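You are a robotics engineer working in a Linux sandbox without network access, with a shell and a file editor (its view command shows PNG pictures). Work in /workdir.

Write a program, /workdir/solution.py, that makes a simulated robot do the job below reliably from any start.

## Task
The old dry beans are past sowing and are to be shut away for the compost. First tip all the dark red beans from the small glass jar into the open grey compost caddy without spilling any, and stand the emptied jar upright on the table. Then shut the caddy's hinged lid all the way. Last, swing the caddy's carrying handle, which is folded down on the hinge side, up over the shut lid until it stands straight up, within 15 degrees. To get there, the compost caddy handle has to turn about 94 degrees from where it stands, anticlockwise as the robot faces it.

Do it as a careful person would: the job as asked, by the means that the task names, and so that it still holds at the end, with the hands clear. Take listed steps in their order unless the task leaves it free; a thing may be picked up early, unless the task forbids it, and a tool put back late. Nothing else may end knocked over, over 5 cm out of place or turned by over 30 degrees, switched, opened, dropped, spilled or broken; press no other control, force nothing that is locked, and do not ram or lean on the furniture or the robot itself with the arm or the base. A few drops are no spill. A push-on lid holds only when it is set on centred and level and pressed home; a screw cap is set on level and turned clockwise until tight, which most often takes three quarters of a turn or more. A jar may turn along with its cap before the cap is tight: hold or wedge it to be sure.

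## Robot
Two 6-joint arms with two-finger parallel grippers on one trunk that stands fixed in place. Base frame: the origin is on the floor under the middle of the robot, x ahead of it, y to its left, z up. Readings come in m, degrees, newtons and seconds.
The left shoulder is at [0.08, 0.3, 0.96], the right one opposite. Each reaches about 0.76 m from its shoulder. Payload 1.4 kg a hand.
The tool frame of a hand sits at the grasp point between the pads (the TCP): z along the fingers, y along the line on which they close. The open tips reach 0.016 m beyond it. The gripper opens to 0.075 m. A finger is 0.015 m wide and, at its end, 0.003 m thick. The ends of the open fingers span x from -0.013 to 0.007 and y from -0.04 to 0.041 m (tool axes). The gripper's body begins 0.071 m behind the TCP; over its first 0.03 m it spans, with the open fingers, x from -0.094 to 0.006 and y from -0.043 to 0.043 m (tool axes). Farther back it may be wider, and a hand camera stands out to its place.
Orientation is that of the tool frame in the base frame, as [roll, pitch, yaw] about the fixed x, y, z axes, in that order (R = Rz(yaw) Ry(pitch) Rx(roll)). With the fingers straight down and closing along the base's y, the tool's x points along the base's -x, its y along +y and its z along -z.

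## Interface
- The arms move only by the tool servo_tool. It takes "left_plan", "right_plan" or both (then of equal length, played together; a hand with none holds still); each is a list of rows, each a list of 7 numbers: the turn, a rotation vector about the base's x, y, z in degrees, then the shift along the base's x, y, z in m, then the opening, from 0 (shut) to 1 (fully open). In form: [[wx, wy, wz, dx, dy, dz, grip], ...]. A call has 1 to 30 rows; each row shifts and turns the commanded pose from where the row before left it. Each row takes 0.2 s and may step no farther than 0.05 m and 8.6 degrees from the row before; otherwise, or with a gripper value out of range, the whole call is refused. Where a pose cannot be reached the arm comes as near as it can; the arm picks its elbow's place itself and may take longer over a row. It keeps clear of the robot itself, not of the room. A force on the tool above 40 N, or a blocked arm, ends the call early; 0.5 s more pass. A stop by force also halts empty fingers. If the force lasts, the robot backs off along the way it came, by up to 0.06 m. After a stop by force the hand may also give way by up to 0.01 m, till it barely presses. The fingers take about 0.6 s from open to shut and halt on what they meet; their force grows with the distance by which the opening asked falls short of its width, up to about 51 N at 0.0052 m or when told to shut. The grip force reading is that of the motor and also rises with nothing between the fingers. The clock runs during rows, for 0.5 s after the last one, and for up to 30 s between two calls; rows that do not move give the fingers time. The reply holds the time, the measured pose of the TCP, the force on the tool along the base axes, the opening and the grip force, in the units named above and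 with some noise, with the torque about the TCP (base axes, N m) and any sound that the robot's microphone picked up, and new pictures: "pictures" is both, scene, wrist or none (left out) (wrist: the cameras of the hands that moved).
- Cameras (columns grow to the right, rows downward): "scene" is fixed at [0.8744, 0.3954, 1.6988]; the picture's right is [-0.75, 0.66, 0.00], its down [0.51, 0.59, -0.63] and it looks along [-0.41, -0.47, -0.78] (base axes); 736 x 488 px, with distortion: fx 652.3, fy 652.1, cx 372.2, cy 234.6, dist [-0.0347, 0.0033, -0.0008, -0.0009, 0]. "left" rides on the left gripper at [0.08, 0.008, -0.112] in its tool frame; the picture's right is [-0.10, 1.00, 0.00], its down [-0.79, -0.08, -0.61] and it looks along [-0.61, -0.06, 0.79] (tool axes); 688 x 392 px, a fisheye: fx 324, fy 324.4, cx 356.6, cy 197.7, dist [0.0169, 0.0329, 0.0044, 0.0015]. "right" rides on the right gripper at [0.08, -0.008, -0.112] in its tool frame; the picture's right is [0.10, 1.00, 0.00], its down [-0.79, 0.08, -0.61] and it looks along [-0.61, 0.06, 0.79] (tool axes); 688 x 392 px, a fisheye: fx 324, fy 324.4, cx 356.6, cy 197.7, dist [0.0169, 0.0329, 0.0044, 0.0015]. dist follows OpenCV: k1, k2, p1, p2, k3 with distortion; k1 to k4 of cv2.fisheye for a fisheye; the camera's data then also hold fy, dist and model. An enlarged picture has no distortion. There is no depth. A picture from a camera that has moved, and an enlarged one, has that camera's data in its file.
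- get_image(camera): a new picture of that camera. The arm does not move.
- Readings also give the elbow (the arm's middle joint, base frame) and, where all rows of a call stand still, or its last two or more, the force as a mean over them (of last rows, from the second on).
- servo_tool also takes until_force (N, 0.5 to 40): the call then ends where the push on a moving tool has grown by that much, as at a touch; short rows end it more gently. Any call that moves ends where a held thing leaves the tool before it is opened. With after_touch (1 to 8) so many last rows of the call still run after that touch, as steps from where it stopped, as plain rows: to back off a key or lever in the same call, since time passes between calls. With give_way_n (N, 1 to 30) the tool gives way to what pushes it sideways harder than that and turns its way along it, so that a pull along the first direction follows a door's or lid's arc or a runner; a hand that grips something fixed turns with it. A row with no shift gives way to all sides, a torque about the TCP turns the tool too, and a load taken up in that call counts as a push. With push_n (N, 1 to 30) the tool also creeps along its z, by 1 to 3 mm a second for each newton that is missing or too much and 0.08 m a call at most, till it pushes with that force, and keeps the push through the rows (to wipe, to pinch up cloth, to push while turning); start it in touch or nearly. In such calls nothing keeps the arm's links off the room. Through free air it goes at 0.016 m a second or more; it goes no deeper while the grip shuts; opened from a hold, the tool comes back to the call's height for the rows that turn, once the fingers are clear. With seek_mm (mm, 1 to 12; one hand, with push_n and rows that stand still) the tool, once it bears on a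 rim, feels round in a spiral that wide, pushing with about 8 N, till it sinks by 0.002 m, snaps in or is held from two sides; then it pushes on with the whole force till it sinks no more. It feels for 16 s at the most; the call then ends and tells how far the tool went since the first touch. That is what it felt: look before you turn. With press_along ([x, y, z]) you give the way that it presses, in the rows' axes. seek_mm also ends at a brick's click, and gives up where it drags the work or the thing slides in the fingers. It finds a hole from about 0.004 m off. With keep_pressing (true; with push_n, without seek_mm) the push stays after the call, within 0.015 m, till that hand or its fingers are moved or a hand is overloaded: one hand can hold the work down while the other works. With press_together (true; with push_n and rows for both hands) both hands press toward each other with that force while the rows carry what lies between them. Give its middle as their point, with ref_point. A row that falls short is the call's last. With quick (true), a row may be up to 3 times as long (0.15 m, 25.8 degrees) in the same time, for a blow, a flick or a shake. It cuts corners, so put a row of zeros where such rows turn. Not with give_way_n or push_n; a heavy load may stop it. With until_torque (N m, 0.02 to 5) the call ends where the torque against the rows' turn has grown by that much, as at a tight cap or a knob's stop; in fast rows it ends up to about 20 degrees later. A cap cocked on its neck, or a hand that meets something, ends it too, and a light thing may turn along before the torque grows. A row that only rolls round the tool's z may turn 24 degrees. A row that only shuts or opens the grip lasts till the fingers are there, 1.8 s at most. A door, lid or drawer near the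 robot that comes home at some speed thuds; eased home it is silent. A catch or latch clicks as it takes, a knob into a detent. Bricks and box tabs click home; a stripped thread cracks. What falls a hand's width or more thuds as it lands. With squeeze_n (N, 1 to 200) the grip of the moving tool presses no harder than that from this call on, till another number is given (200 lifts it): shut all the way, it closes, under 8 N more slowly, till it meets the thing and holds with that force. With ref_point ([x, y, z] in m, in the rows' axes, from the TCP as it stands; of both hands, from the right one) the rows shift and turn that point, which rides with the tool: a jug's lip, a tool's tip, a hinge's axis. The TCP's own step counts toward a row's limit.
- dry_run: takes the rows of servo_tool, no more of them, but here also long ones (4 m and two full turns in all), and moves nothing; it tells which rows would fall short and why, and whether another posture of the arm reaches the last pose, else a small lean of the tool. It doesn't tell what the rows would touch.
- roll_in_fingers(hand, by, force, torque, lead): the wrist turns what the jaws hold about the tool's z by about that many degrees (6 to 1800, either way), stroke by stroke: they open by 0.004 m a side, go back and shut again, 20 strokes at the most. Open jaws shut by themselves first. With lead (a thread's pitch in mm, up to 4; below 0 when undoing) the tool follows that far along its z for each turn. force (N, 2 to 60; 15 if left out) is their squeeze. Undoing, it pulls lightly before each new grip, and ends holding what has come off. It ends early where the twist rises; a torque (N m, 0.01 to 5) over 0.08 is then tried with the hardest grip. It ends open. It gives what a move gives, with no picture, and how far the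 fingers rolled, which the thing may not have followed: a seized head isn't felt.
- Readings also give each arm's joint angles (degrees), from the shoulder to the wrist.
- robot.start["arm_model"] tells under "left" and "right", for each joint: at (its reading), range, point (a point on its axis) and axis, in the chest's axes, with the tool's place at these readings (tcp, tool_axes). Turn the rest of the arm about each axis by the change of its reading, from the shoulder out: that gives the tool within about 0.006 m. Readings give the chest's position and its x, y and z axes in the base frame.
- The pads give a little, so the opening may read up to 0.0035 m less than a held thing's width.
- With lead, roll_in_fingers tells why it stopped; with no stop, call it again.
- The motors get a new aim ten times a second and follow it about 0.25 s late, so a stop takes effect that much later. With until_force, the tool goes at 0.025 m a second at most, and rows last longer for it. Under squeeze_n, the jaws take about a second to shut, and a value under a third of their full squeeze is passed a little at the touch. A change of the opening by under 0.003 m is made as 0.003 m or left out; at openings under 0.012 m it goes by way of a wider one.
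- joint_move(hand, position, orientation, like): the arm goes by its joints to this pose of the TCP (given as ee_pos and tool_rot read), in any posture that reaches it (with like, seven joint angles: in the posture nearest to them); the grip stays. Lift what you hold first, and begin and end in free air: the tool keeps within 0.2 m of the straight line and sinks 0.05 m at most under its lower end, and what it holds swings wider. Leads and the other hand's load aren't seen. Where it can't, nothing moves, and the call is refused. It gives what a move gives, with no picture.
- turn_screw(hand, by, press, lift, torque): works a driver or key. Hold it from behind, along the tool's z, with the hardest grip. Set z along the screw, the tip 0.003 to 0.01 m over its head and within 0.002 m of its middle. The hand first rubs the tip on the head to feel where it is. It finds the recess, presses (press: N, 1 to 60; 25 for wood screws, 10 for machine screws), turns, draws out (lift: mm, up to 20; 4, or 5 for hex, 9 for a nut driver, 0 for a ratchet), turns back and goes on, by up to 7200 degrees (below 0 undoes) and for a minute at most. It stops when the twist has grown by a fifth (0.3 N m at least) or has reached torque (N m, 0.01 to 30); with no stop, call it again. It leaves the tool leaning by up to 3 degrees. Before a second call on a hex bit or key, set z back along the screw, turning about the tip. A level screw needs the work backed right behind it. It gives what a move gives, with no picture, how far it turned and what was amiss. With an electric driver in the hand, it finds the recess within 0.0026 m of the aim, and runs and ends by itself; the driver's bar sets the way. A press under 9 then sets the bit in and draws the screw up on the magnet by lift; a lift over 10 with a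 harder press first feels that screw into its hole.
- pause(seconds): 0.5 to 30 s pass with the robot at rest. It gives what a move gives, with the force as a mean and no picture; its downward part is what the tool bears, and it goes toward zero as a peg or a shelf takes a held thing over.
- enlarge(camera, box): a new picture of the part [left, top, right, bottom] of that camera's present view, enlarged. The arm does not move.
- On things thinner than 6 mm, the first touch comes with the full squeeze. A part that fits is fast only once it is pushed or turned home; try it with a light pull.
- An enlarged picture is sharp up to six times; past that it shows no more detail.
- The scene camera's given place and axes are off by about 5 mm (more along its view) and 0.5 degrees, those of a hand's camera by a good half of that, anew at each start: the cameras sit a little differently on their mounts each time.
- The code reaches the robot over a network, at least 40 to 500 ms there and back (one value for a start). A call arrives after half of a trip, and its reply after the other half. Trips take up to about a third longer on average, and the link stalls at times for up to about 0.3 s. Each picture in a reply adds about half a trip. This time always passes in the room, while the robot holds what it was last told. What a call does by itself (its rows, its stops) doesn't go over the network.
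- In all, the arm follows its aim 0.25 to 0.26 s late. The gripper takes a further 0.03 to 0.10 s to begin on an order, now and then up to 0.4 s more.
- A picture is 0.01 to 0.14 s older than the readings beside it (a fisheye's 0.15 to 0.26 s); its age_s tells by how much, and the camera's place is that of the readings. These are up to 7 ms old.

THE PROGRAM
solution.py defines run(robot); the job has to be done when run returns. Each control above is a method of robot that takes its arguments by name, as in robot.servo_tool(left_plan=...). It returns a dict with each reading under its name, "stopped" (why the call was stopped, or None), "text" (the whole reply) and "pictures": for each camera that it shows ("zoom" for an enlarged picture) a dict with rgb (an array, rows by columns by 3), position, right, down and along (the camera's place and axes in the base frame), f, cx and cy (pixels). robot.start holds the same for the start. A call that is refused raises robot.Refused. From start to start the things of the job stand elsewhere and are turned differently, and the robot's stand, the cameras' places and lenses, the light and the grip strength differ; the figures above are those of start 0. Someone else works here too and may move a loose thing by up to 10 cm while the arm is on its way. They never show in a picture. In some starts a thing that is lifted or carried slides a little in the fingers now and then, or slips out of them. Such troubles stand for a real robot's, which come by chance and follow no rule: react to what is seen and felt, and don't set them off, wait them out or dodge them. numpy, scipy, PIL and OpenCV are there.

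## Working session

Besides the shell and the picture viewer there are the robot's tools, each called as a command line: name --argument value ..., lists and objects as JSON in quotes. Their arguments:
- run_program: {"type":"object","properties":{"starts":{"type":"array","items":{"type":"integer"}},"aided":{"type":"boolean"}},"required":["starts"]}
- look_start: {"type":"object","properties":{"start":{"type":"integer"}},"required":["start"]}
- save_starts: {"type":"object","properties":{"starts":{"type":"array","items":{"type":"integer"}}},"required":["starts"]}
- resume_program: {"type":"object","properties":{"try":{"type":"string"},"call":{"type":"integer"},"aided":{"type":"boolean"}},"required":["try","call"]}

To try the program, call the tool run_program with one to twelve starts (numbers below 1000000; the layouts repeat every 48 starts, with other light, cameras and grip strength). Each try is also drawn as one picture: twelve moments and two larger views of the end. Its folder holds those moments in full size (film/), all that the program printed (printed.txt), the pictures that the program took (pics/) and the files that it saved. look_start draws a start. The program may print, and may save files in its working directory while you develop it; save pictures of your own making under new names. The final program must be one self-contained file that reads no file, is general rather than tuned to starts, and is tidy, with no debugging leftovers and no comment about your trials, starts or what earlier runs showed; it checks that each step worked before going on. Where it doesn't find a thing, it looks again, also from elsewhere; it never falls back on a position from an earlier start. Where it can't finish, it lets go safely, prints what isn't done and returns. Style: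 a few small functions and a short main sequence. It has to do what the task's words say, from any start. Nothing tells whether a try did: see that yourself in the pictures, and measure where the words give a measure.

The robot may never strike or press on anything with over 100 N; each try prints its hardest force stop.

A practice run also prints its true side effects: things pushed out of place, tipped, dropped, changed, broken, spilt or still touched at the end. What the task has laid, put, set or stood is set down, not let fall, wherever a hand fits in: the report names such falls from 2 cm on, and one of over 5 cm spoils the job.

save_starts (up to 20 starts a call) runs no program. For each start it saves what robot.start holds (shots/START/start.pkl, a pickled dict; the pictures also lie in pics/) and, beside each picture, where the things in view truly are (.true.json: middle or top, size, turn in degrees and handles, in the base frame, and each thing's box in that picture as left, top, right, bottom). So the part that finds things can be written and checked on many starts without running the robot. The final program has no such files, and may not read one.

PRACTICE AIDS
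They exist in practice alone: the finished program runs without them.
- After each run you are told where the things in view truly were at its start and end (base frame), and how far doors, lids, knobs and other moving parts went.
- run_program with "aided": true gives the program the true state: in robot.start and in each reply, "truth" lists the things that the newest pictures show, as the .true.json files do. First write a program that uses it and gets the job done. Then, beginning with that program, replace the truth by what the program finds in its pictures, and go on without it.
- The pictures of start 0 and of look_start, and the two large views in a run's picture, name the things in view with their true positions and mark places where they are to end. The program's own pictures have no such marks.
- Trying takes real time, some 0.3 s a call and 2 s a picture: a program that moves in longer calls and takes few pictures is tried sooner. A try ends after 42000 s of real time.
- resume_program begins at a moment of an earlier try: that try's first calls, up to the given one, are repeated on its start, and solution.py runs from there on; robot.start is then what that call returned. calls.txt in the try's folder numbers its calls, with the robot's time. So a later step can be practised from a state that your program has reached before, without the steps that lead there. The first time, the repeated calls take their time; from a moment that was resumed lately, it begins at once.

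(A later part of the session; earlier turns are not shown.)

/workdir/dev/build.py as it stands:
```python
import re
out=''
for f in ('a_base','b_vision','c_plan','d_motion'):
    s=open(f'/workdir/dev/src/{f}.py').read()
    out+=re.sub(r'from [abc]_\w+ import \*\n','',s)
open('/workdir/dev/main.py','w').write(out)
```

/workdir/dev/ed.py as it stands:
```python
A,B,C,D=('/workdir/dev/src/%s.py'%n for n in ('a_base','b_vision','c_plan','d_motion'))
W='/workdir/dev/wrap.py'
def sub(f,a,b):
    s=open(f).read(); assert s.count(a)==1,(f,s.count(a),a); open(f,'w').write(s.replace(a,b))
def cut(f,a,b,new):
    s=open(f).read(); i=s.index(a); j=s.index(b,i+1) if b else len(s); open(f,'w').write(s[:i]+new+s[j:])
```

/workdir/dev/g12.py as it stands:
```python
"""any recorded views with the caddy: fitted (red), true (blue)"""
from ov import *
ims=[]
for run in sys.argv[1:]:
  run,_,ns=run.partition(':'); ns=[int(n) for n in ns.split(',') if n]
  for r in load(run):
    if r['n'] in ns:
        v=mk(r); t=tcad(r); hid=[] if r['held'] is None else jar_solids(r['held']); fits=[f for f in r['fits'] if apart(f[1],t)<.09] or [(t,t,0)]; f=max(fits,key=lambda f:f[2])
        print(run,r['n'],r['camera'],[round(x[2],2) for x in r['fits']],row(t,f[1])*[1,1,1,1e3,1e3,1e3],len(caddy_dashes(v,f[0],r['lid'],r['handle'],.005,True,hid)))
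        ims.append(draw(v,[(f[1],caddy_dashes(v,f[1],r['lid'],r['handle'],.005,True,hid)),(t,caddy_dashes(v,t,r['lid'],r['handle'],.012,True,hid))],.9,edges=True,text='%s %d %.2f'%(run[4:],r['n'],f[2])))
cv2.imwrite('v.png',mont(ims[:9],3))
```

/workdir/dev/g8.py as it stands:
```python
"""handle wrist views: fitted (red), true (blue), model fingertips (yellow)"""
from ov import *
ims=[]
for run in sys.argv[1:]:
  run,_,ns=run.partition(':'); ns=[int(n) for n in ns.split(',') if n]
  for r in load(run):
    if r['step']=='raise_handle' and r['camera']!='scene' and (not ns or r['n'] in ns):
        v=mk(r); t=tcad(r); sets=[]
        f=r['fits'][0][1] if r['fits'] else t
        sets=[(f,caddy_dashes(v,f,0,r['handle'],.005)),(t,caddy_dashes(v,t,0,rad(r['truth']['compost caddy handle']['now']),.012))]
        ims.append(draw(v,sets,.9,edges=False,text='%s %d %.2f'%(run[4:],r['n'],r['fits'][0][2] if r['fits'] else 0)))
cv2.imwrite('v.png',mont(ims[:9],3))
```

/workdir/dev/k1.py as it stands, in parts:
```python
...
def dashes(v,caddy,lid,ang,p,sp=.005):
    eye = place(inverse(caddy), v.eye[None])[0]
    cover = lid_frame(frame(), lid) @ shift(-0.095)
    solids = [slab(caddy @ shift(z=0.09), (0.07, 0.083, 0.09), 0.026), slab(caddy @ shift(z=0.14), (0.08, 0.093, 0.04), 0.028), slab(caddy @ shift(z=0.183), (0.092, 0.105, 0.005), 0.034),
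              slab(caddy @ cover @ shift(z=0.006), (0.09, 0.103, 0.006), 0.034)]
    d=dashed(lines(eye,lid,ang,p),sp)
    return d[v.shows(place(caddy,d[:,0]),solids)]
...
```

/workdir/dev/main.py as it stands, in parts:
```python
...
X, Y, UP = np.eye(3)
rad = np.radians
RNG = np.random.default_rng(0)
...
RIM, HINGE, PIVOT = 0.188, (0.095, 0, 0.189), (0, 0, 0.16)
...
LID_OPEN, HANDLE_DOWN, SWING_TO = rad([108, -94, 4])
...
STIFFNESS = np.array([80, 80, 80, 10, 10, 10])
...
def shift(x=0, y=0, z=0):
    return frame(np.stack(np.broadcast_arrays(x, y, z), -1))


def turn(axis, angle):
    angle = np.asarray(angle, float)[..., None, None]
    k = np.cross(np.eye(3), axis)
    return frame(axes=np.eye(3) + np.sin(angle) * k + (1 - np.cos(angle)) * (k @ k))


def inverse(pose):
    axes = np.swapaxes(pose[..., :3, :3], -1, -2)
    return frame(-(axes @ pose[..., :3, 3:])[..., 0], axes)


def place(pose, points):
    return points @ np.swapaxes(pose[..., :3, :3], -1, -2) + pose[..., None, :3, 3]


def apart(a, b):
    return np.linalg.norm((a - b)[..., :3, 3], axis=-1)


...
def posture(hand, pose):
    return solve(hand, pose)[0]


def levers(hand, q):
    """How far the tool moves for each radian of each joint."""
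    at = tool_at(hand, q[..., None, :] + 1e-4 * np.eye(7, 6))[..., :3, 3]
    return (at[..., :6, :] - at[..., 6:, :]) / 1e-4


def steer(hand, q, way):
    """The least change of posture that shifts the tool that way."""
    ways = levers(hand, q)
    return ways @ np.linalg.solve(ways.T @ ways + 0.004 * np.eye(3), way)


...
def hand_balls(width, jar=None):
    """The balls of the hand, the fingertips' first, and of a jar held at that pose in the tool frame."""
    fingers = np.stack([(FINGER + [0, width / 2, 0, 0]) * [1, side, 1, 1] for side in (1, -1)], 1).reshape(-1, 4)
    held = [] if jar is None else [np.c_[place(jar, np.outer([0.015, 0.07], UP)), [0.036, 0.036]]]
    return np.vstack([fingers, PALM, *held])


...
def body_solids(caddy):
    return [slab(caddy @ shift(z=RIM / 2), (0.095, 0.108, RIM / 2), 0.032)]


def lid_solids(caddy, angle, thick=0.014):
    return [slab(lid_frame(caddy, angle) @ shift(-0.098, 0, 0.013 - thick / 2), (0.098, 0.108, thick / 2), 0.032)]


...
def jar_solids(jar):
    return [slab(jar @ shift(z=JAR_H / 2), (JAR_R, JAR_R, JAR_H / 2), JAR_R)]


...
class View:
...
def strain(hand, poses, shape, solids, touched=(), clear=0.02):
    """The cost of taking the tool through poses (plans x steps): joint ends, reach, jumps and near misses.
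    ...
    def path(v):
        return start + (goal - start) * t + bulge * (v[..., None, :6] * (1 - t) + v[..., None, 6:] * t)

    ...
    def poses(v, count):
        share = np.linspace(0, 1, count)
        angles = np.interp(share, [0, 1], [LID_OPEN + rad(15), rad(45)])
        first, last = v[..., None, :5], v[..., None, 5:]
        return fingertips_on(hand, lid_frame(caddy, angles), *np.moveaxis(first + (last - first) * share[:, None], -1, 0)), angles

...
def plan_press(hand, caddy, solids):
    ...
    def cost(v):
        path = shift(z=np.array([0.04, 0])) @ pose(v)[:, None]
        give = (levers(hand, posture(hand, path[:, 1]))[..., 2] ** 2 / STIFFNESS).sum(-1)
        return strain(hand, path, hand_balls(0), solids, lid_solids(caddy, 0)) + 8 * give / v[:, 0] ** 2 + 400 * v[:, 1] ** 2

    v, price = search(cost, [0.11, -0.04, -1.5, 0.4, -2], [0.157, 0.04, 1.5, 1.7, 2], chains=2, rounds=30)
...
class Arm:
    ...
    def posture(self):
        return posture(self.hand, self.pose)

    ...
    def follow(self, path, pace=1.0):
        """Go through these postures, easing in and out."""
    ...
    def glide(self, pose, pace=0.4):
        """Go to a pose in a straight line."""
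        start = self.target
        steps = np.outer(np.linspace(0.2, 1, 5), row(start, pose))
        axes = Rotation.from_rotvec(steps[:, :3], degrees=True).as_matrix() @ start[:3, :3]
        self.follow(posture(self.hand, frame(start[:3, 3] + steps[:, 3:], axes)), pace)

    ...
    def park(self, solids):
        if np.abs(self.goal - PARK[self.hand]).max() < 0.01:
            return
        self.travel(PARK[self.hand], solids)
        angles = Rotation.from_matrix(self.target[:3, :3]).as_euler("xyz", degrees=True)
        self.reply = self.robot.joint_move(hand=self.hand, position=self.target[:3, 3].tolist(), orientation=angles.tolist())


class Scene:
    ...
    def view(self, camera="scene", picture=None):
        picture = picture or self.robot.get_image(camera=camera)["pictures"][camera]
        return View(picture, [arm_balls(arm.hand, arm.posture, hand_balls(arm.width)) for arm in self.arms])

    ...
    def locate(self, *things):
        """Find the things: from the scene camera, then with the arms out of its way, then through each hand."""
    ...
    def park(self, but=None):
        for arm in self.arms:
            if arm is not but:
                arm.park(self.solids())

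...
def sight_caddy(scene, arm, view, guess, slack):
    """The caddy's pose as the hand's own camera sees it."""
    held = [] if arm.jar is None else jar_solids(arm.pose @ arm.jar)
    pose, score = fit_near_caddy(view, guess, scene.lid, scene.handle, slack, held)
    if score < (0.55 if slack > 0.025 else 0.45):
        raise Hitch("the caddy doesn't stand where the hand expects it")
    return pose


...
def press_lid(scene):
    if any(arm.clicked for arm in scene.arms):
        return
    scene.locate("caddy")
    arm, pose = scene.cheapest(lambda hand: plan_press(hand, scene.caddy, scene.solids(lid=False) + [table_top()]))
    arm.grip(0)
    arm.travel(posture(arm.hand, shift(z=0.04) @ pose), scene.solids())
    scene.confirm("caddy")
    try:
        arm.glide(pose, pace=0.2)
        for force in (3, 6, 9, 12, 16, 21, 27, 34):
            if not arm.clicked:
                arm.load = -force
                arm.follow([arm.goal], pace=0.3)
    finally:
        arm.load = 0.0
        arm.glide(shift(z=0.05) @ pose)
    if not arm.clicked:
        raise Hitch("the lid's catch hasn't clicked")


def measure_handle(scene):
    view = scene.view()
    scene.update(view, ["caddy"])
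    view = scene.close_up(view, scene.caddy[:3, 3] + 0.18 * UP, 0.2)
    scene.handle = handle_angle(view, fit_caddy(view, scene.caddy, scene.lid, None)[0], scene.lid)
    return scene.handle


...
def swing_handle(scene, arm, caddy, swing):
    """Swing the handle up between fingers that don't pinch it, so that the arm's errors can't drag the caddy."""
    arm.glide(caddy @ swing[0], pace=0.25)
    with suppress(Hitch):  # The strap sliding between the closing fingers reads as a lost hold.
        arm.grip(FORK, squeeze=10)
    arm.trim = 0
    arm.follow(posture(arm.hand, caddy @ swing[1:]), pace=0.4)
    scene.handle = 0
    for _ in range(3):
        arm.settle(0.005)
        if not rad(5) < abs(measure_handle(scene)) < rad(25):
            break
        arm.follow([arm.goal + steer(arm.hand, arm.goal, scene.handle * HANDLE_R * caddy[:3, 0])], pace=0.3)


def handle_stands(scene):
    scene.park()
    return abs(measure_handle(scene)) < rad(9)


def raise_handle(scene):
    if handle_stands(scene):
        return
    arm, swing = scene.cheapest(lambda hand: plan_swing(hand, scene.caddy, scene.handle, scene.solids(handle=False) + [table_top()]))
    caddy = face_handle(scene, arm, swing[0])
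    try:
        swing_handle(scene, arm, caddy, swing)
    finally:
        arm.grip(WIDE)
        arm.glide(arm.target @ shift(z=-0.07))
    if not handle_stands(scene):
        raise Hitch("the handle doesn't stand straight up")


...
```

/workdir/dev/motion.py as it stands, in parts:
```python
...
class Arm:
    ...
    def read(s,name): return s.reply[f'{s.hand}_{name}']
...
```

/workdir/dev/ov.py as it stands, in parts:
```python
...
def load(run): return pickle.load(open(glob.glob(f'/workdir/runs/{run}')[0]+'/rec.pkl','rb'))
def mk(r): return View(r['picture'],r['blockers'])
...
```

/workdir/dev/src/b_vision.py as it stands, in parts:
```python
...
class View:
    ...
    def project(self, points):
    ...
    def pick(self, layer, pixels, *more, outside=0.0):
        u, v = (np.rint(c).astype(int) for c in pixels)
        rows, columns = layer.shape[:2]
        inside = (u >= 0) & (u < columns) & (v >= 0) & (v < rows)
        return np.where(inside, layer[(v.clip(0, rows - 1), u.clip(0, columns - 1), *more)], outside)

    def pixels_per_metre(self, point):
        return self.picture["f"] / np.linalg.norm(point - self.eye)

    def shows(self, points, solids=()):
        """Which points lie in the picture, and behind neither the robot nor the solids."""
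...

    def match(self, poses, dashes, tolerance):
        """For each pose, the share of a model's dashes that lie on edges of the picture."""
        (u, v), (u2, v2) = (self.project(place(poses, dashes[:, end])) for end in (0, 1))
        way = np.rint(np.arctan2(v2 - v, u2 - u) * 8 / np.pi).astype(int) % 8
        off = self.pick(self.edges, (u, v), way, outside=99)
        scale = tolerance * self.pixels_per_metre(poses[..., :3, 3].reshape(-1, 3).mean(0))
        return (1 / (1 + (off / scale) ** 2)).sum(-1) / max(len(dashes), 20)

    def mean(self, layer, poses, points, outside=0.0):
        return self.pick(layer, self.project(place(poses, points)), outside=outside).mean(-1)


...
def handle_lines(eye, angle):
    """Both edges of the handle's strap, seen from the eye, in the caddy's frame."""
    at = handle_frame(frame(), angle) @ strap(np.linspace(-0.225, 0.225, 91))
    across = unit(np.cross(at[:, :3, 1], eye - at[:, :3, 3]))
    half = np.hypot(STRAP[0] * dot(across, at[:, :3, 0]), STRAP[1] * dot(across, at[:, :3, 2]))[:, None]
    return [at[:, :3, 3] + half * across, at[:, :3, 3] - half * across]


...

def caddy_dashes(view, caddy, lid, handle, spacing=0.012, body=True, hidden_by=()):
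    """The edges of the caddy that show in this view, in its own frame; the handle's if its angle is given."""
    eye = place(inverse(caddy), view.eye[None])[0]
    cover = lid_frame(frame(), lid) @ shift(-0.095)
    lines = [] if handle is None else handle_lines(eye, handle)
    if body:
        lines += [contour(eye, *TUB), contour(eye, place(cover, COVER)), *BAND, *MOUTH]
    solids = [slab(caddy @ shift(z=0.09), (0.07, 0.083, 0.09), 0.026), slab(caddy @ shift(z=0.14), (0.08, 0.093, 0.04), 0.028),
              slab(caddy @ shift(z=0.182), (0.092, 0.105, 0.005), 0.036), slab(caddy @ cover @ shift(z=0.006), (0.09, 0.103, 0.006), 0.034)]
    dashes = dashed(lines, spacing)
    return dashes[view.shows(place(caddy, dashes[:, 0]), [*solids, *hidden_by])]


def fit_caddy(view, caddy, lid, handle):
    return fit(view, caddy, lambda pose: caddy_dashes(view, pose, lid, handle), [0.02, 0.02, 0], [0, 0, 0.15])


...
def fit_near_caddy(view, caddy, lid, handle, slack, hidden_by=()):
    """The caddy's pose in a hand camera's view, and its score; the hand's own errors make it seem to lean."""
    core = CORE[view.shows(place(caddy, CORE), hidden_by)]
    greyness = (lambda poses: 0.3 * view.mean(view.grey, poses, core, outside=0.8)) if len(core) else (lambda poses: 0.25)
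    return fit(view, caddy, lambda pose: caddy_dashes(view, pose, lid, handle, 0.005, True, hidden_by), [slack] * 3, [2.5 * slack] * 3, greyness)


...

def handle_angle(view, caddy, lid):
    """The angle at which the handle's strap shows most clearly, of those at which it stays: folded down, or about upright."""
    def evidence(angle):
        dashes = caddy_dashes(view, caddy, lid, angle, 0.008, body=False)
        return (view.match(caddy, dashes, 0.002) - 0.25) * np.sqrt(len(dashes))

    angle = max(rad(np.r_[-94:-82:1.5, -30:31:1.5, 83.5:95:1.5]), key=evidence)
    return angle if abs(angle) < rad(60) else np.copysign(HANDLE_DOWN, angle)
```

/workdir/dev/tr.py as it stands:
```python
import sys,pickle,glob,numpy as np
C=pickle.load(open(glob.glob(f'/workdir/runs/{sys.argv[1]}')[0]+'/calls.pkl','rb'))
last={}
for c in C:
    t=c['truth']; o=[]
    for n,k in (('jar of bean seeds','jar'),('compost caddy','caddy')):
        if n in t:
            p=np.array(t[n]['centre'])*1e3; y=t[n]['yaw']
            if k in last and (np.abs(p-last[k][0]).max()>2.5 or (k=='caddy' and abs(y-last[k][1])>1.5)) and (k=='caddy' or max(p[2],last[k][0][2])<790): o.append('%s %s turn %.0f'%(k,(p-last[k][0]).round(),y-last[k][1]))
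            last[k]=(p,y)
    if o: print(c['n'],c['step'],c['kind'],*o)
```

```bash
cd /workdir/dev; cat > /tmp/p.py <<'EOF'
from ed import *
cut(B,"    def match(self","    def mean(",'''    def misses(self, starts, ends):
        """How many pixels each dash lies from an edge of the picture that runs its way."""
        (u, v), (u2, v2) = self.project(starts), self.project(ends)
        way = np.rint(np.arctan2(v2 - v, u2 - u) * 8 / np.pi).astype(int) % 8
        return self.pick(self.edges, (u, v), way, outside=99)

    def match(self, poses, dashes, tolerance):
        """For each pose, the share of a model's dashes that lie on edges of the picture."""
        off = self.misses(place(poses, dashes[:, 0]), place(poses, dashes[:, 1]))
        scale = tolerance * self.pixels_per_metre(poses[..., :3, 3].reshape(-1, 3).mean(0))
        return (1 / (1 + (off / scale) ** 2)).sum(-1) / max(len(dashes), 20)

''')
sub(B,"spacing=0.012, body=True, hidden_by=()","spacing=0.012, hidden_by=()")
sub(B,'''    if body:
        lines += [contour''','''    lines += [contour''')
sub(B,"0.005, True, hidden_by)","0.005, hidden_by)")
cut(B,"def handle_angle",None,'''def handle_angle(view, caddy):
    """The angle at which a grey strap shows with both its edges; if it shows at none, it is folded down at the back."""
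    eye, shut = place(inverse(caddy), view.eye[None])[0], body_solids(caddy) + lid_solids(caddy, 0)

    def evidence(angle):
        edges = place(caddy, np.array(handle_lines(eye, angle)))
        off = view.misses(edges[:, :-1], edges[:, 1:]).max(0) / view.pixels_per_metre(caddy[:3, 3])
        seen = view.shows(edges[0, :-1], shut) & view.shows(edges[1, :-1], shut)
        grey = view.pick(view.grey, view.project(edges[:, :-1].mean(0)))
        return (grey / (1 + (off / 0.003) ** 2))[seen].sum() / max(seen.sum(), 30)

    angle = max(rad(np.r_[-30:31:1.5, 88:98:1.5]), key=evidence)
    return angle if evidence(angle) > 0.43 else HANDLE_DOWN
''')
sub(D,'''    scene.handle = handle_angle(view, fit_caddy(view, scene.caddy, scene.lid, None)[0], scene.lid)
''','''    scene.handle = handle_angle(view, fit_caddy(view, scene.caddy, scene.lid, None)[0])
    if scene.handle > rad(60):  # Fallen forward, it is raised just as from the other side.
        scene.caddy, scene.handle = scene.caddy @ turn(UP, np.pi), HANDLE_DOWN
''')
sub(D,'''    if handle_stands(scene):
        return
    arm, swing''','''    if scene.handle != HANDLE_DOWN and handle_stands(scene):
        return
    scene.park()
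    scene.locate("caddy")
    arm, swing''')
sub(D,'''    arm.trim = 0
    arm.follow(posture(arm.hand, caddy @ swing[1:]), pace=0.4)
    scene.handle = 0
''','''    arm.trim, scene.handle = 0, 0
    arm.follow(posture(arm.hand, caddy @ swing[1:]), pace=0.4)
''')
sub(D,'''    pose, score = fit_near_caddy(view, guess, scene.lid, scene.handle, slack, held)
    if score < (0.55 if slack > 0.025 else 0.45):
''','''    pose, score = fit_near_caddy(view, guess, scene.lid, scene.handle, slack, held)
    if score < 0.7:
        pose, score = fit_near_caddy(view, pose, scene.lid, scene.handle, slack / 3, held)
    if score < 0.47:
''')
sub(A,'''def steer(''','''def give(hand, q):
    """How far the soft joints let the tool sink for each newton on it."""
    return (levers(hand, q)[..., 2] ** 2 / STIFFNESS).sum(-1)


def steer(''')
sub(C,'''        give = (levers(hand, posture(hand, path[:, 1]))[..., 2] ** 2 / STIFFNESS).sum(-1)
        return strain(hand, path, hand_balls(0), solids, lid_solids(caddy, 0)) + 8 * give / v[:, 0] ** 2 + 400 * v[:, 1] ** 2
''','''        soft = 8 * give(hand, posture(hand, path[:, 1])) / v[:, 0] ** 2
        return strain(hand, path, hand_balls(0), solids, lid_solids(caddy, 0)) + soft + 400 * v[:, 1] ** 2
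''')
cut(D,"    try:\n        arm.glide(pose, pace=0.2)","    if not arm.clicked:\n        raise",'''    arm.glide(pose, pace=0.2)
    touch = arm.goal
    for force in np.minimum([3, 6, 9, 12, 16, 21, 27, 34], 0.25 / give(arm.hand, touch)):
        if not arm.clicked:
            arm.load = -force
            with suppress(Hitch):  # A stretched arm counts as blocked under a few newtons.
                arm.follow([touch])
    arm.load = 0.0
    arm.glide(shift(z=0.05) @ pose)
''')
for f in ('g8.py','g12.py','ov.py'):
    s=open(f).read().replace(',True,hid',',hid'); open(f,'w').write(s)
EOF
PYTHONPATH=. python /tmp/p.py; python build.py; cat > e24.py <<'EOF'
"""handle angle on all zoom views"""
from ov import *
import os,main
T=[];F=[];E=[]
for d in sorted(glob.glob('/workdir/runs/02[5-9]_*')+glob.glob('/workdir/runs/03*_*'))[int(sys.argv[1])::2]:
    if not os.path.exists(d+'/rec.pkl'): continue
    last=None
    for r in load(d.split('/')[-1]):
        if r['step']=='raise_handle' and r['camera']=='scene' and r['picture'].get('dist') is None and r.get('fits') and 'compost caddy handle' in r['truth']:
            true=r['truth']['compost caddy handle']['now']
            if last==-94 and true==-94: continue
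            last=true; v=mk(r); c=fit_caddy(v,r['caddy'],0,None)[0]; got=[]
            def mx(a,*b,key=None):
                if key is None: return max(a,*b)
                o=max(a,key=key); got.append(key(o)); return o
            main.max=mx; a=np.degrees(handle_angle(v,c)); del main.max
            (T if true>-60 else F).append(got[0])
            if true>-60: E.append(a-true)
            if abs(a-true)>3: print(d[-12:],r['n'],true,a,got)
print(len(T),len(F),'true',np.sort(T)[:5]*100,'false',np.sort(F)[-5:]*100,'sd',np.std(E))
EOF
cat > e26.py <<'EOF'
"""scores of the pour sighting: true guess, and a guess 8 cm off"""
from ov import *
T=[];F=[]
for d in sorted(glob.glob('/workdir/runs/029_*')+glob.glob('/workdir/runs/030_*')):
    for r in load(d.split('/')[-1]):
        if r['step']=='empty_jar' and r['camera']!='scene' and r['held'] is not None and len(r['fits'])==2:
            v=mk(r); hid=jar_solids(r['held']); a=RNG.random()*6.28
            for g,L in ((r['caddy'],T),(shift(.08*np.cos(a),.08*np.sin(a))@r['caddy'],F)):
                p,s=fit_near_caddy(v,g,r['lid'],r['handle'],.03,hid)
                if s<.7: p,s=fit_near_caddy(v,p,r['lid'],r['handle'],.01,hid)
                L.append((round(s,2),int(apart(p@shift(z=RIM),r['fits'][1][1]@shift(z=RIM))*1e3)))
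print([(float(a),b) for a,b in sorted(T)]); print([(float(a),b) for a,b in sorted(F)])
EOF
export OMP_NUM_THREADS=1; (python e24.py 0 &  python e24.py 1; wait); python e26.py
```

```text
65 30 true [50.2 53.5 53.6 54.8 55. ] false [24.4 25.  27.4 28.8 34.6] sd 0.7721115288724495
71 31 true [49.  52.5 52.6 53.7 53.7] false [23.9 24.2 24.3 26.5 38.6] sd 0.8024412266562901
[(0.49, 10), (0.51, 8), (0.67, 4), (0.76, 0), (0.79, 3), (0.79, 8), (0.81, 2), (0.81, 2), (0.82, 0), (0.83, 0), (0.83, 0), (0.83, 1), (0.84, 1), (0.84, 1), (0.84, 6), (0.85, 1), (0.86, 10), (0.87, 0), (0.89, 1), (0.94, 1), (0.94, 20), (0.97, 0), (0.97, 4), (1.03, 1), (1.04, 1), (1.1, 4), (1.13, 0)]
[(0.0, 67), (0.28, 91), (0.36, 70), (0.37, 82), (0.4, 36), (0.43, 37), (0.43, 97), (0.48, 65), (0.48, 80), (0.5, 23), (0.51, 72), (0.51, 78), (0.52, 37), (0.52, 56), (0.54, 29), (0.54, 67), (0.57, 48), (0.57, 80), (0.57, 94), (0.59, 56), (0.6, 46), (0.6, 49), (0.62, 70), (0.67, 22), (0.71, 44), (0.72, 58), (0.82, 49)]
```

run_program --starts '[91,94,122,139,140,164,169,136,127,159,128,115]' --aided true

```text
start 91: the program ran to its end; ended at 374 s after 168 calls; force stops 0; side effects: seed jar was dropped, not set down; picture: runs/032_start91/film.png
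truly, at the start (base frame, m): jar of bean seeds middle [0.742, -0.209, 0.783], turned 70.0 degrees; compost caddy middle [0.653, 0.04, 0.834], turned 66.0 degrees; patio table top [0.88, 0.015, 0.74], turned -90.0 degrees; compost caddy lid middle [0.534, 0.093, 1.019], turned to 108.0 degrees (shut 0.0, open 108.0); compost caddy handle middle [0.568, 0.078, 0.893], turned to -94.0 degrees (shut -94.0, open 94.0); green mixing tub middle [0.71, -0.55, 0.776], turned -90.0 degrees; sponge middle [0.68, 0.615, 0.756]
truly, at the end (base frame, m): jar of bean seeds middle [0.726, -0.217, 0.783], turned 62.0 degrees; compost caddy middle [0.653, 0.04, 0.834], turned 66.0 degrees; patio table top [0.88, 0.015, 0.74], turned -90.0 degrees; compost caddy lid middle [0.654, 0.039, 0.935], turned to -0.0 degrees (shut 0.0, open 108.0); compost caddy handle middle [0.652, 0.04, 0.994], turned to -0.7 degrees (shut -94.0, open 94.0)
truly, parts that move: compost caddy lid turns from 0 (shut) to 108 (open) degrees: 108 at the start, -0 to 108 on the way, -0 at the end; compost caddy handle turns from -94 (shut) to 94 (open) degrees: -94 at the start, -94 to -0.7 on the way, -0.7 at the end; leaf stalk turns from 0 (shut) to 60 (open) degrees: -0 at the start, -0 to -0 on the way, -0 at the end; leaf stalk turns from 0 (shut) to 60 (open) degrees: 0 at the start, 0 to 0 on the way, 0 at the end
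empty_jar: the right arm stopped in row 5 (right hand): the held thing left the tool; the commanded pose is no
empty_jar: the right arm stopped in row 10 (right hand): the held thing left the tool; the commanded pose is n

start 94: the program ran to its end; ended at 261 s after 97 calls; force stops 0; side effects: none; picture: runs/032_start94/film.png
truly, at the start (base frame, m): jar of bean seeds middle [0.743, -0.107, 0.783], turned 141.0 degrees; compost caddy middle [0.559, -0.016, 0.834], turned 48.0 degrees; patio table top [0.682, 0.138, 0.74], turned -45.0 degrees; compost caddy lid middle [0.461, 0.071, 1.019], turned to 108.0 degrees (shut 0.0, open 108.0); compost caddy handle middle [0.489, 0.047, 0.893], turned to -94.0 degrees (shut -94.0, open 94.0); garden trowel middle [0.612, 0.393, 0.755], turned -37.0 degrees; watering can middle [0.297, 0.566, 0.846], turned 135.0 degrees; leaf stalk middle [0.615, 0.575, 1.02], turned to -0.0 degrees (shut 0.0, open 60.0); elephant ear plant middle [0.743, 0.488, 0.898], turned -45.0 degrees; grey clay pot middle [0.742, 0.488, 0.812], turned -45.0 degrees
truly, at the end (base frame, m): jar of bean seeds middle [0.746, -0.107, 0.783], turned 140.0 degrees; compost caddy middle [0.562, -0.015, 0.834], turned 49.0 degrees; patio table top [0.682, 0.138, 0.74], turned -45.0 degrees; compost caddy lid middle [0.563, -0.015, 0.935], turned to -0.0 degrees (shut 0.0, open 108.0); compost caddy handle middle [0.561, -0.014, 0.994], turned to -0.9 degrees (shut -94.0, open 94.0); watering can middle [0.297, 0.566, 0.846], turned 135.0 degrees; sponge middle [0.117, 0.421, 0.756]; leaf stalk middle [0.615, 0.575, 1.02], turned to -0.0 degrees (shut 0.0, open 60.0)
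truly, parts that move: compost caddy lid turns from 0 (shut) to 108 (open) degrees: 108 at the start, -0 to 108 on the way, -0 at the end; compost caddy handle turns from -94 (shut) to 94 (open) degrees: -94 at the start, -94 to -0.9 on the way, -0.9 at the end; leaf stalk turns from 0 (shut) to 60 (open) degrees: -0 at the start, -0 to -0 on the way, -0 at the end

start 122: the program ran to its end; ended at 256 s after 94 calls; force stops 0; side effects: none; picture: runs/032_start122/film.png
truly, at the start (base frame, m): jar of bean seeds middle [0.597, -0.179, 0.783], turned 57.0 degrees; compost caddy middle [0.613, 0.094, 0.834], turned 67.0 degrees; compost caddy lid middle [0.493, 0.145, 1.019], turned to 108.0 degrees (shut 0.0, open 108.0); compost caddy handle middle [0.527, 0.131, 0.893], turned to -94.0 degrees (shut -94.0, open 94.0); sponge middle [0.63, 0.565, 0.756]; green mixing tub middle [0.66, -0.6, 0.776], turned -90.0 degrees
truly, at the end (base frame, m): jar of bean seeds middle [0.6, -0.171, 0.783], turned 63.0 degrees; compost caddy middle [0.614, 0.094, 0.834], turned 67.0 degrees; compost caddy lid middle [0.614, 0.093, 0.935], turned to -0.0 degrees (shut 0.0, open 108.0); compost caddy handle middle [0.61, 0.095, 0.994], turned to -2.1 degrees (shut -94.0, open 94.0)
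truly, parts that move: compost caddy lid turns from 0 (shut) to 108 (open) degrees: 108 at the start, -0 to 108 on the way, -0 at the end; compost caddy handle turns from -94 (shut) to 94 (open) degrees: -94 at the start, -94 to -2.1 on the way, -2.1 at the end

start 139: the program ran to its end; ended at 310 s after 119 calls; force stops 0; side effects: caddy was pushed out of place; picture: runs/032_start139/film.png
truly, at the start (base frame, m): jar of bean seeds middle [0.742, -0.209, 0.783], turned 70.0 degrees; compost caddy middle [0.653, 0.04, 0.834], turned 66.0 degrees; patio table top [0.88, 0.015, 0.74], turned -90.0 degrees; compost caddy lid middle [0.534, 0.093, 1.019], turned to 108.0 degrees (shut 0.0, open 108.0); compost caddy handle middle [0.568, 0.078, 0.893], turned to -94.0 degrees (shut -94.0, open 94.0); green mixing tub middle [0.71, -0.55, 0.776], turned -90.0 degrees; sponge middle [0.68, 0.615, 0.756]
truly, at the end (base frame, m): jar of bean seeds middle [0.744, -0.207, 0.783], turned 69.0 degrees; compost caddy middle [0.636, 0.1, 0.834], turned 64.0 degrees; patio table top [0.88, 0.015, 0.74], turned -90.0 degrees; compost caddy lid middle [0.637, 0.099, 0.935], turned to -0.0 degrees (shut 0.0, open 108.0); compost caddy handle middle [0.637, 0.099, 0.994], turned to 0.9 degrees (shut -94.0, open 94.0)
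truly, parts that move: compost caddy lid turns from 0 (shut) to 108 (open) degrees: 108 at the start, -0 to 108 on the way, -0 at the end; compost caddy handle turns from -94 (shut) to 94 (open) degrees: -94 at the start, -94 to 0.9 on the way, 0.9 at the end

start 140: the program ran to its end; ended at 264 s after 99 calls; force stops 0; side effects: none; picture: runs/032_start140/film.png
truly, at the start (base frame, m): jar of bean seeds middle [0.634, -0.151, 0.783], turned -110.0 degrees; compost caddy middle [0.608, 0.051, 0.834], turned 65.0 degrees; compost caddy lid middle [0.49, 0.106, 1.019], turned to 108.0 degrees (shut 0.0, open 108.0); compost caddy handle middle [0.523, 0.09, 0.893], turned to -94.0 degrees (shut -94.0, open 94.0); green mixing tub middle [0.61, -0.55, 0.776], turned -90.0 degrees; sponge middle [0.58, 0.615, 0.756]; soil scoop middle [0.78, -0.32, 0.761], turned -80.0 degrees
truly, at the end (base frame, m): jar of bean seeds middle [0.638, -0.146, 0.783], turned -116.0 degrees; compost caddy middle [0.608, 0.051, 0.834], turned 65.0 degrees; compost caddy lid middle [0.609, 0.05, 0.935], turned to -0.0 degrees (shut 0.0, open 108.0); compost caddy handle middle [0.609, 0.051, 0.994], turned to 0.7 degrees (shut -94.0, open 94.0)
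truly, parts that move: compost caddy lid turns from 0 (shut) to 108 (open) degrees: 108 at the start, -0 to 108 on the way, -0 at the end; compost caddy handle turns from -94 (shut) to 94 (open) degrees: -94 at the start, -94 to 0.7 on the way, 0.7 at the end; leaf stalk turns from 0 (shut) to 60 (open) degrees: -0 at the start, -0 to -0 on the way, -0 at the end; leaf stalk turns from 0 (shut) to 60 (open) degrees: 0 at the start, 0 to 0 on the way, 0 at the end; leaf stalk turns from 0 (shut) to 60 (open) degrees: -0 at the start, -0 to -0 on the way, -0 at the end

start 164: the program ran to its end; ended at 297 s after 131 calls; force stops 0; side effects: none; picture: runs/032_start164/film.png
truly, at the start (base frame, m): jar of bean seeds middle [0.796, -0.093, 0.783], turned 126.0 degrees; compost caddy middle [0.6, 0.068, 0.834], turned 2.0 degrees; patio table top [0.718, 0.173, 0.74], turned -45.0 degrees; compost caddy lid middle [0.596, 0.199, 1.019], turned to 108.0 degrees (shut 0.0, open 108.0); compost caddy handle middle [0.598, 0.162, 0.893], turned to -94.0 degrees (shut -94.0, open 94.0); garden trowel middle [0.647, 0.428, 0.755], turned -37.0 degrees; sponge middle [0.152, 0.456, 0.756]; watering can middle [0.332, 0.601, 0.846], turned 135.0 degrees; leaf stalk middle [0.65, 0.61, 1.02], turned to -0.0 degrees (shut 0.0, open 60.0); elephant ear plant middle [0.778, 0.523, 0.898], turned -45.0 degrees; grey clay pot middle [0.777, 0.524, 0.812], turned -45.0 degrees
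truly, at the end (base frame, m): jar of bean seeds middle [0.737, -0.102, 0.783], turned 127.0 degrees; compost caddy middle [0.6, 0.068, 0.834], turned 2.0 degrees; patio table top [0.718, 0.173, 0.74], turned -45.0 degrees; compost caddy lid middle [0.6, 0.067, 0.935], turned to -0.0 degrees (shut 0.0, open 108.0); compost caddy handle middle [0.601, 0.067, 0.994], turned to 0.7 degrees (shut -94.0, open 94.0); watering can middle [0.332, 0.601, 0.846], turned 135.0 degrees; sponge middle [0.152, 0.456, 0.756]
truly, parts that move: compost caddy lid turns from 0 (shut) to 108 (open) degrees: 108 at the start, -0 to 108 on the way, -0 at the end; compost caddy handle turns from -94 (shut) to 94 (open) degrees: -94 at the start, -94 to 0.7 on the way, 0.7 at the end; leaf stalk turns from 0 (shut) to 60 (open) degrees: -0 at the start, -0 to -0 on the way, -0 at the end; leaf stalk turns from 0 (shut) to 60 (open) degrees: -0 at the start, -0 to -0 on the way, -0 at the end; leaf stalk turns from 0 (shut) to 60 (open) degrees: 0 at the start, 0 to 0 on the way, 0 at the end; leaf stalk turns from 0 (shut) to 60 (open) degrees: -0 at the start, -0 to -0 on the way, -0 at the end

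start 169: the program ran to its end; ended at 255 s after 94 calls; force stops 0; side effects: none; picture: runs/032_start169/film.png
truly, at the start (base frame, m): jar of bean seeds middle [0.605, -0.033, 0.783], turned -177.0 degrees; compost caddy middle [0.402, 0.169, 0.834], turned -14.0 degrees; patio table top [0.647, 0.173, 0.74], turned -45.0 degrees; compost caddy lid middle [0.434, 0.295, 1.019], turned to 108.0 degrees (shut 0.0, open 108.0); compost caddy handle middle [0.425, 0.26, 0.893], turned to -94.0 degrees (shut -94.0, open 94.0); garden trowel middle [0.577, 0.428, 0.755], turned -37.0 degrees; watering can middle [0.255, 0.602, 0.846], turned 126.0 degrees; leaf stalk middle [0.579, 0.61, 1.02], turned to -0.0 degrees (shut 0.0, open 60.0); elephant ear plant middle [0.707, 0.523, 0.898], turned -45.0 degrees; grey clay pot middle [0.707, 0.524, 0.812], turned -45.0 degrees; elephant ear bulb middle [0.373, 0.788, 0.789], turned 115.0 degrees
truly, at the end (base frame, m): jar of bean seeds middle [0.622, -0.013, 0.783], turned 173.0 degrees; compost caddy middle [0.405, 0.164, 0.834], turned -18.0 degrees; patio table top [0.647, 0.173, 0.74], turned -45.0 degrees; compost caddy lid middle [0.405, 0.163, 0.935], turned to -0.0 degrees (shut 0.0, open 108.0); compost caddy handle middle [0.404, 0.162, 0.994], turned to 1.4 degrees (shut -94.0, open 94.0); watering can middle [0.255, 0.602, 0.846], turned 126.0 degrees; leaf stalk middle [0.579, 0.61, 1.02], turned to -0.0 degrees (shut 0.0, open 60.0)
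truly, parts that move: compost caddy lid turns from 0 (shut) to 108 (open) degrees: 108 at the start, -0 to 108 on the way, -0 at the end; compost caddy handle turns from -94 (shut) to 94 (open) degrees: -94 at the start, -94 to 1.4 on the way, 1.4 at the end; leaf stalk turns from 0 (shut) to 60 (open) degrees: -0 at the start, -0 to -0 on the way, -0 at the end; leaf stalk turns from 0 (shut) to 60 (open) degrees: -0 at the start, -0 to -0 on the way, -0 at the end; leaf stalk turns from 0 (shut) to 60 (open) degrees: -0 at the start, -0 to -0 on the way, -0 at the end; leaf stalk turns from 0 (shut) to 60 (open) degrees: 0 at the start, 0 to 0 on the way, 0 at the end

start 136: the program ran to its end; ended at 236 s after 118 calls; force stops 0; side effects: none; picture: runs/032_start136/film.png
truly, at the start (base frame, m): jar of bean seeds middle [0.282, -0.659, 0.783], turned 30.0 degrees; compost caddy middle [0.414, -0.238, 0.834], turned 7.0 degrees; compost caddy lid middle [0.398, -0.109, 1.019], turned to 108.0 degrees (shut 0.0, open 108.0); compost caddy handle middle [0.402, -0.145, 0.893], turned to -94.0 degrees (shut -94.0, open 94.0); sponge middle [0.38, 0.215, 0.756]; watering can middle [0.61, 0.19, 0.846], turned 90.0 degrees; extra large clay pot middle [0.73, 0.5, 0.873], turned -90.0 degrees; green mixing tub middle [0.41, -0.95, 0.776], turned -90.0 degrees; soil scoop middle [0.58, -0.72, 0.761], turned -80.0 degrees
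truly, at the end (base frame, m): jar of bean seeds middle [0.327, -0.595, 0.783], turned 54.0 degrees; compost caddy middle [0.414, -0.238, 0.834], turned 7.0 degrees; compost caddy lid middle [0.398, -0.109, 1.019], turned to 108.0 degrees (shut 0.0, open 108.0); compost caddy handle middle [0.402, -0.145, 0.893], turned to -94.0 degrees (shut -94.0, open 94.0)
truly, parts that move: compost caddy lid turns from 0 (shut) to 108 (open) degrees: 108 at the start, 108 to 108 on the way, 108 at the end; compost caddy handle turns from -94 (shut) to 94 (open) degrees: -94 at the start, -94 to -94 on the way, -94 at the end
empty_jar: the right arm stopped in row 9 (right hand): the held thing left the tool; the commanded pose is no
empty_jar: the right arm stopped in row 5 (right hand): the held thing left the tool; the commanded pose is no
empty_jar: the right arm stopped in row 5 (right hand): the held thing left the tool; the commanded pose is no
empty_jar: the right arm stopped in row 5 (right hand): the held thing left the tool; the commanded pose is no
empty_jar: the right arm stopped in row 10 (right hand): the held thing left the tool; the commanded pose is n
empty_jar: the jar has moved
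Not done: tipping all the beans into the caddy and standing the jar on the table; lowering the lid; pressing t

start 127: the program ran to its end; ended at 256 s after 97 calls; force stops 0; side effects: none; picture: runs/032_start127/film.png
truly, at the start (base frame, m): jar of bean seeds middle [0.708, -0.094, 0.783], turned 35.0 degrees; compost caddy middle [0.44, 0.059, 0.834], turned -113.0 degrees; patio table top [0.647, 0.173, 0.74], turned -45.0 degrees; compost caddy lid middle [0.56, 0.009, 1.019], turned to 108.0 degrees (shut 0.0, open 108.0); compost caddy handle middle [0.526, 0.023, 0.893], turned to -94.0 degrees (shut -94.0, open 94.0); garden trowel middle [0.577, 0.428, 0.755], turned -37.0 degrees; watering can middle [0.262, 0.601, 0.846], turned 135.0 degrees; leaf stalk middle [0.579, 0.61, 1.02], turned to -0.0 degrees (shut 0.0, open 60.0); elephant ear plant middle [0.707, 0.523, 0.898], turned -45.0 degrees; grey clay pot middle [0.707, 0.524, 0.812], turned -45.0 degrees
truly, at the end (base frame, m): jar of bean seeds middle [0.714, -0.09, 0.783], turned 32.0 degrees; compost caddy middle [0.44, 0.059, 0.834], turned -113.0 degrees; patio table top [0.647, 0.173, 0.74], turned -45.0 degrees; compost caddy lid middle [0.439, 0.06, 0.935], turned to -0.0 degrees (shut 0.0, open 108.0); compost caddy handle middle [0.439, 0.06, 0.994], turned to 0.6 degrees (shut -94.0, open 94.0); watering can middle [0.262, 0.601, 0.846], turned 135.0 degrees; leaf stalk middle [0.579, 0.61, 1.02], turned to -0.0 degrees (shut 0.0, open 60.0)
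truly, parts that move: compost caddy lid turns from 0 (shut) to 108 (open) degrees: 108 at the start, -0 to 108 on the way, -0 at the end; compost caddy handle turns from -94 (shut) to 94 (open) degrees: -94 at the start, -94 to 0.6 on the way, 0.6 at the end; leaf stalk turns from 0 (shut) to 60 (open) degrees: -0 at the start, -0 to -0 on the way, -0 at the end

start 159: the program ran to its end; ended at 207 s after 90 calls; force stops 0; side effects: none; picture: runs/032_start159/film.png
truly, at the start (base frame, m): jar of bean seeds middle [0.617, -0.208, 0.783], turned -80.0 degrees; compost caddy middle [0.533, 0.165, 0.834], turned -55.0 degrees; patio table top [0.682, 0.138, 0.74], turned -45.0 degrees; compost caddy lid middle [0.64, 0.239, 1.019], turned to 108.0 degrees (shut 0.0, open 108.0); compost caddy handle middle [0.61, 0.218, 0.893], turned to -94.0 degrees (shut -94.0, open 94.0); sponge middle [0.117, 0.421, 0.756]; watering can middle [0.297, 0.566, 0.846], turned 135.0 degrees; garden trowel middle [0.612, 0.393, 0.755], turned -37.0 degrees; leaf stalk middle [0.615, 0.575, 1.02], turned to -0.0 degrees (shut 0.0, open 60.0)
truly, at the end (base frame, m): jar of bean seeds middle [0.621, -0.204, 0.783], turned -80.0 degrees; compost caddy middle [0.533, 0.165, 0.834], turned -56.0 degrees; patio table top [0.682, 0.138, 0.74], turned -45.0 degrees; compost caddy lid middle [0.532, 0.165, 0.935], turned to -0.0 degrees (shut 0.0, open 108.0); compost caddy handle middle [0.533, 0.165, 0.994], turned to -0.1 degrees (shut -94.0, open 94.0); watering can middle [0.297, 0.566, 0.846], turned 135.0 degrees; leaf stalk middle [0.615, 0.575, 1.02], turned to -0.0 degrees (shut 0.0, open 60.0)
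truly, parts that move: compost caddy lid turns from 0 (shut) to 108 (open) degrees: 108 at the start, -0 to 108 on the way, -0 at the end; compost caddy handle turns from -94 (shut) to 94 (open) degrees: -94 at the start, -94 to -0.1 on the way, -0.1 at the end; leaf stalk turns from 0 (shut) to 60 (open) degrees: -0 at the start, -0 to -0 on the way, -0 at the end; leaf stalk turns from 0 (shut) to 60 (open) degrees: 0 at the start, 0 to 0 on the way, 0 at the end; leaf stalk turns from 0 (shut) to 60 (open) degrees: -0 at the start, -0 to -0 on the way, -0 at the end; leaf stalk turns from 0 (shut) to 60 (open) degrees: -0 at the start, -0 to -0 on the way, -0 at the end; pail handle turns from 104 (shut) to 0 (open) degrees: 104 at the start, 104 to 104 on the way, 104 at the end; leaf stalk turns from 0 (shut) to 60 (open) degrees: -0 at the start, -0 to -0 on the way, -0 at the end

start 128: the program ran to its end; ended at 229 s after 91 calls; force stops 0; side effects: none; picture: runs/032_start128/film.png
truly, at the start (base frame, m): jar of bean seeds middle [0.657, -0.105, 0.783], turned 100.0 degrees; compost caddy middle [0.612, 0.125, 0.834], turned 45.0 degrees; patio table top [0.83, 0.065, 0.74], turned -90.0 degrees; compost caddy lid middle [0.522, 0.216, 1.02], turned to 106.9 degrees (shut 0.0, open 108.0); compost caddy handle middle [0.546, 0.192, 0.893], turned to -94.0 degrees (shut -94.0, open 94.0); green mixing tub middle [0.66, -0.5, 0.776], turned -90.0 degrees
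truly, at the end (base frame, m): jar of bean seeds middle [0.665, -0.099, 0.783], turned 107.0 degrees; compost caddy middle [0.612, 0.125, 0.834], turned 45.0 degrees; patio table top [0.83, 0.065, 0.74], turned -90.0 degrees; compost caddy lid middle [0.613, 0.124, 0.935], turned to -0.0 degrees (shut 0.0, open 108.0); compost caddy handle middle [0.61, 0.128, 0.994], turned to -2.4 degrees (shut -94.0, open 94.0)
truly, parts that move: compost caddy lid turns from 0 (shut) to 108 (open) degrees: 106.9 at the start, -0 to 108 on the way, -0 at the end; compost caddy handle turns from -94 (shut) to 94 (open) degrees: -94 at the start, -94 to -2.4 on the way, -2.4 at the end; leaf stalk turns from 0 (shut) to 60 (open) degrees: -0 at the start, -0 to -0 on the way, -0 at the end

start 115: the program ran to its end; ended at 264 s after 95 calls; force stops 0; side effects: none; picture: runs/032_start115/film.png
truly, at the start (base frame, m): jar of bean seeds middle [0.607, -0.199, 0.783], turned -134.0 degrees; compost caddy middle [0.604, 0.084, 0.834], turned 106.0 degrees; patio table top [0.83, -0.035, 0.74], turned -90.0 degrees; compost caddy lid middle [0.479, 0.047, 1.019], turned to 108.0 degrees (shut 0.0, open 108.0); compost caddy handle middle [0.514, 0.058, 0.893], turned to -94.0 degrees (shut -94.0, open 94.0); sponge middle [0.63, 0.565, 0.756]; green mixing tub middle [0.66, -0.6, 0.776], turned -90.0 degrees
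truly, at the end (base frame, m): jar of bean seeds middle [0.615, -0.199, 0.783], turned -145.0 degrees; compost caddy middle [0.604, 0.085, 0.834], turned 107.0 degrees; patio table top [0.83, -0.035, 0.74], turned -90.0 degrees; compost caddy lid middle [0.605, 0.085, 0.935], turned to -0.0 degrees (shut 0.0, open 108.0); compost caddy handle middle [0.603, 0.085, 0.994], turned to -0.2 degrees (shut -94.0, open 94.0)
truly, parts that move: compost caddy lid turns from 0 (shut) to 108 (open) degrees: 108 at the start, -0 to 108 on the way, -0 at the end; compost caddy handle turns from -94 (shut) to 94 (open) degrees: -94 at the start, -94 to -0.2 on the way, -0.2 at the end
```

```bash
cd /workdir/dev; python sm.py 032 | cut -c1-420
```

```text
## 91 (L43) jar0.98 cad0.85 held1.02 pitch ['24', '23', '27', '26'] empty ['0.67'] rest ['[0 0] 0', '[0 0] -0'] beans ['0'] pour ['3.5', '3.7'] settle max 6 handle [('-1.5', '-0.7')]
    HITCH empty_jar the right arm stopped in row 5 (right hand): the held thing left the tool; the commanded pose is now the measured one
    HITCH empty_jar the right arm stopped in row 10 (right hand): the held thing left the tool; the commanded pose is now the measured one
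## 94 (L46) jar0.96 cad0.80 held1.06 pitch ['21', '19', '21'] empty ['0.69'] rest ['[0 0] 0'] beans ['0'] pour ['0.6'] settle max 6 handle [('-1.5', '-0.9')]
    moved: 22 empty_jar jar [-6 -1 6] turn 0; 45 empty_jar jar [4 1 0] turn 1
## 115 (L19) jar1.07 cad0.86 held0.90 pitch ['18', '20', '17'] empty ['0.71'] rest ['[0 0] -0'] beans ['0'] pour ['3.3'] settle max 6 handle [('0.0', '-0.2')]
    moved: 36 empty_jar caddy [-2 0 0] turn 2
## 122 (L26) jar1.03 cad0.59 held0.88 pitch ['24', '23', '23'] empty ['0.71'] rest ['[0 0] -0'] beans ['0'] pour ['2.6'] settle max 4 handle [('-1.5', '-2.1')]
## 127 (L31) jar0.82 cad0.76 held1.01 pitch ['16', '27', '27'] empty ['0.68'] rest ['[0 0] 0'] beans ['0'] pour ['0.7'] settle max 3 handle [('1.5', '0.6')]
    moved: 47 empty_jar jar [5 1 0] turn 0; 49 empty_jar jar [ 4 2 -2] turn 0
## 128 (L32) jar1.05 cad0.82 held0.88 pitch ['20', '21', '22'] empty ['0.68'] rest ['[0 0] 0'] beans ['0'] pour ['3.4'] settle max 5 handle [('-3.0', '-2.4')]
## 136 (L40) jar0.83 cad-1.00 held0.97 pitch ['22'] empty [] rest [] beans [] pour ['0.9'] settle max 3 handle []
    HITCH empty_jar the right arm stopped in row 9 (right hand): the held thing left the tool; the commanded pose is now the measured one
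    HITCH empty_jar the right arm stopped in row 5 (right hand): the held thing left the tool; the commanded pose is now the measured one
    HITCH empty_jar the right arm stopped in row 5 (right hand): the held thing left the tool; the commanded pose is now the measured one
    HITCH empty_jar the right arm stopped in row 5 (right hand): the held thing left the tool; the commanded pose is now the measured one
    HITCH empty_jar the right arm stopped in row 10 (right hand): the held thing left the tool; the commanded pose is now the measured one
    HITCH empty_jar the jar has moved
    moved: 87 empty_jar jar [-4 0 0] turn -1; 102 empty_jar jar [ 4 -1 0] turn -3; 104 empty_jar jar [ 7 -10 0] turn 14; 111 empty_jar jar [33 15 4] turn -14
## 139 (L43) jar0.89 cad0.70 held1.03 pitch ['24', '25', '23'] empty ['0.65'] rest ['[0 0] -0'] beans ['0'] pour ['2.6'] settle max 4 handle [('1.5', '0.9')]
    moved: 34 empty_jar caddy [-30 14 18] turn 0; 35 empty_jar caddy [ 5 -2 -3] turn -1; 36 empty_jar caddy [ 6 -3 -3] turn 0; 37 empty_jar caddy [-10 4 5] turn -1; 38 empty_jar caddy [ 8 -3 -4] turn 1; 39 empty_jar caddy [-1 7 -1] turn 6; 40 empty_jar caddy [ 16 -2 -13] turn 2; 44 empty_jar caddy [-8 41 0] turn -10; 45 empty_jar caddy [-1 4 0] turn -1
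## 140 (L44) jar1.03 cad0.84 held0.87 pitch ['22', '23', '26'] empty ['0.71'] rest ['[0 0] -0'] beans ['0'] pour ['1.5'] settle max 6 handle [('0.0', '0.7')]
## 159 (L15) jar0.97 cad0.79 held0.87 pitch ['20', '21', '21'] empty ['0.69'] rest ['[0 0] 0'] beans ['0'] pour ['0.9'] settle max 5 handle [('1.5', '-0.1')]
## 164 (L20) jar0.86 cad0.84 held0.94 pitch ['21', '22', '23'] empty ['0.53'] rest ['[-68  -2] 0', '[0 0] 0'] beans ['0'] pour ['1.5'] settle max 6 handle [('0.0', '0.7')]
    moved: 23 empty_jar jar [-5 -2 3] turn 0; 82 empty_jar jar [ 2 4 -2] turn 0
## 169 (L25) jar0.92 cad0.84 held0.83 pitch ['20', '21', '22'] empty ['0.61'] rest ['[0 0] 0'] beans ['0'] pour ['0.5'] settle max 5 handle [('0.0', '1.4')]
    moved: 24 empty_jar jar [-2 4 0] turn 2
```

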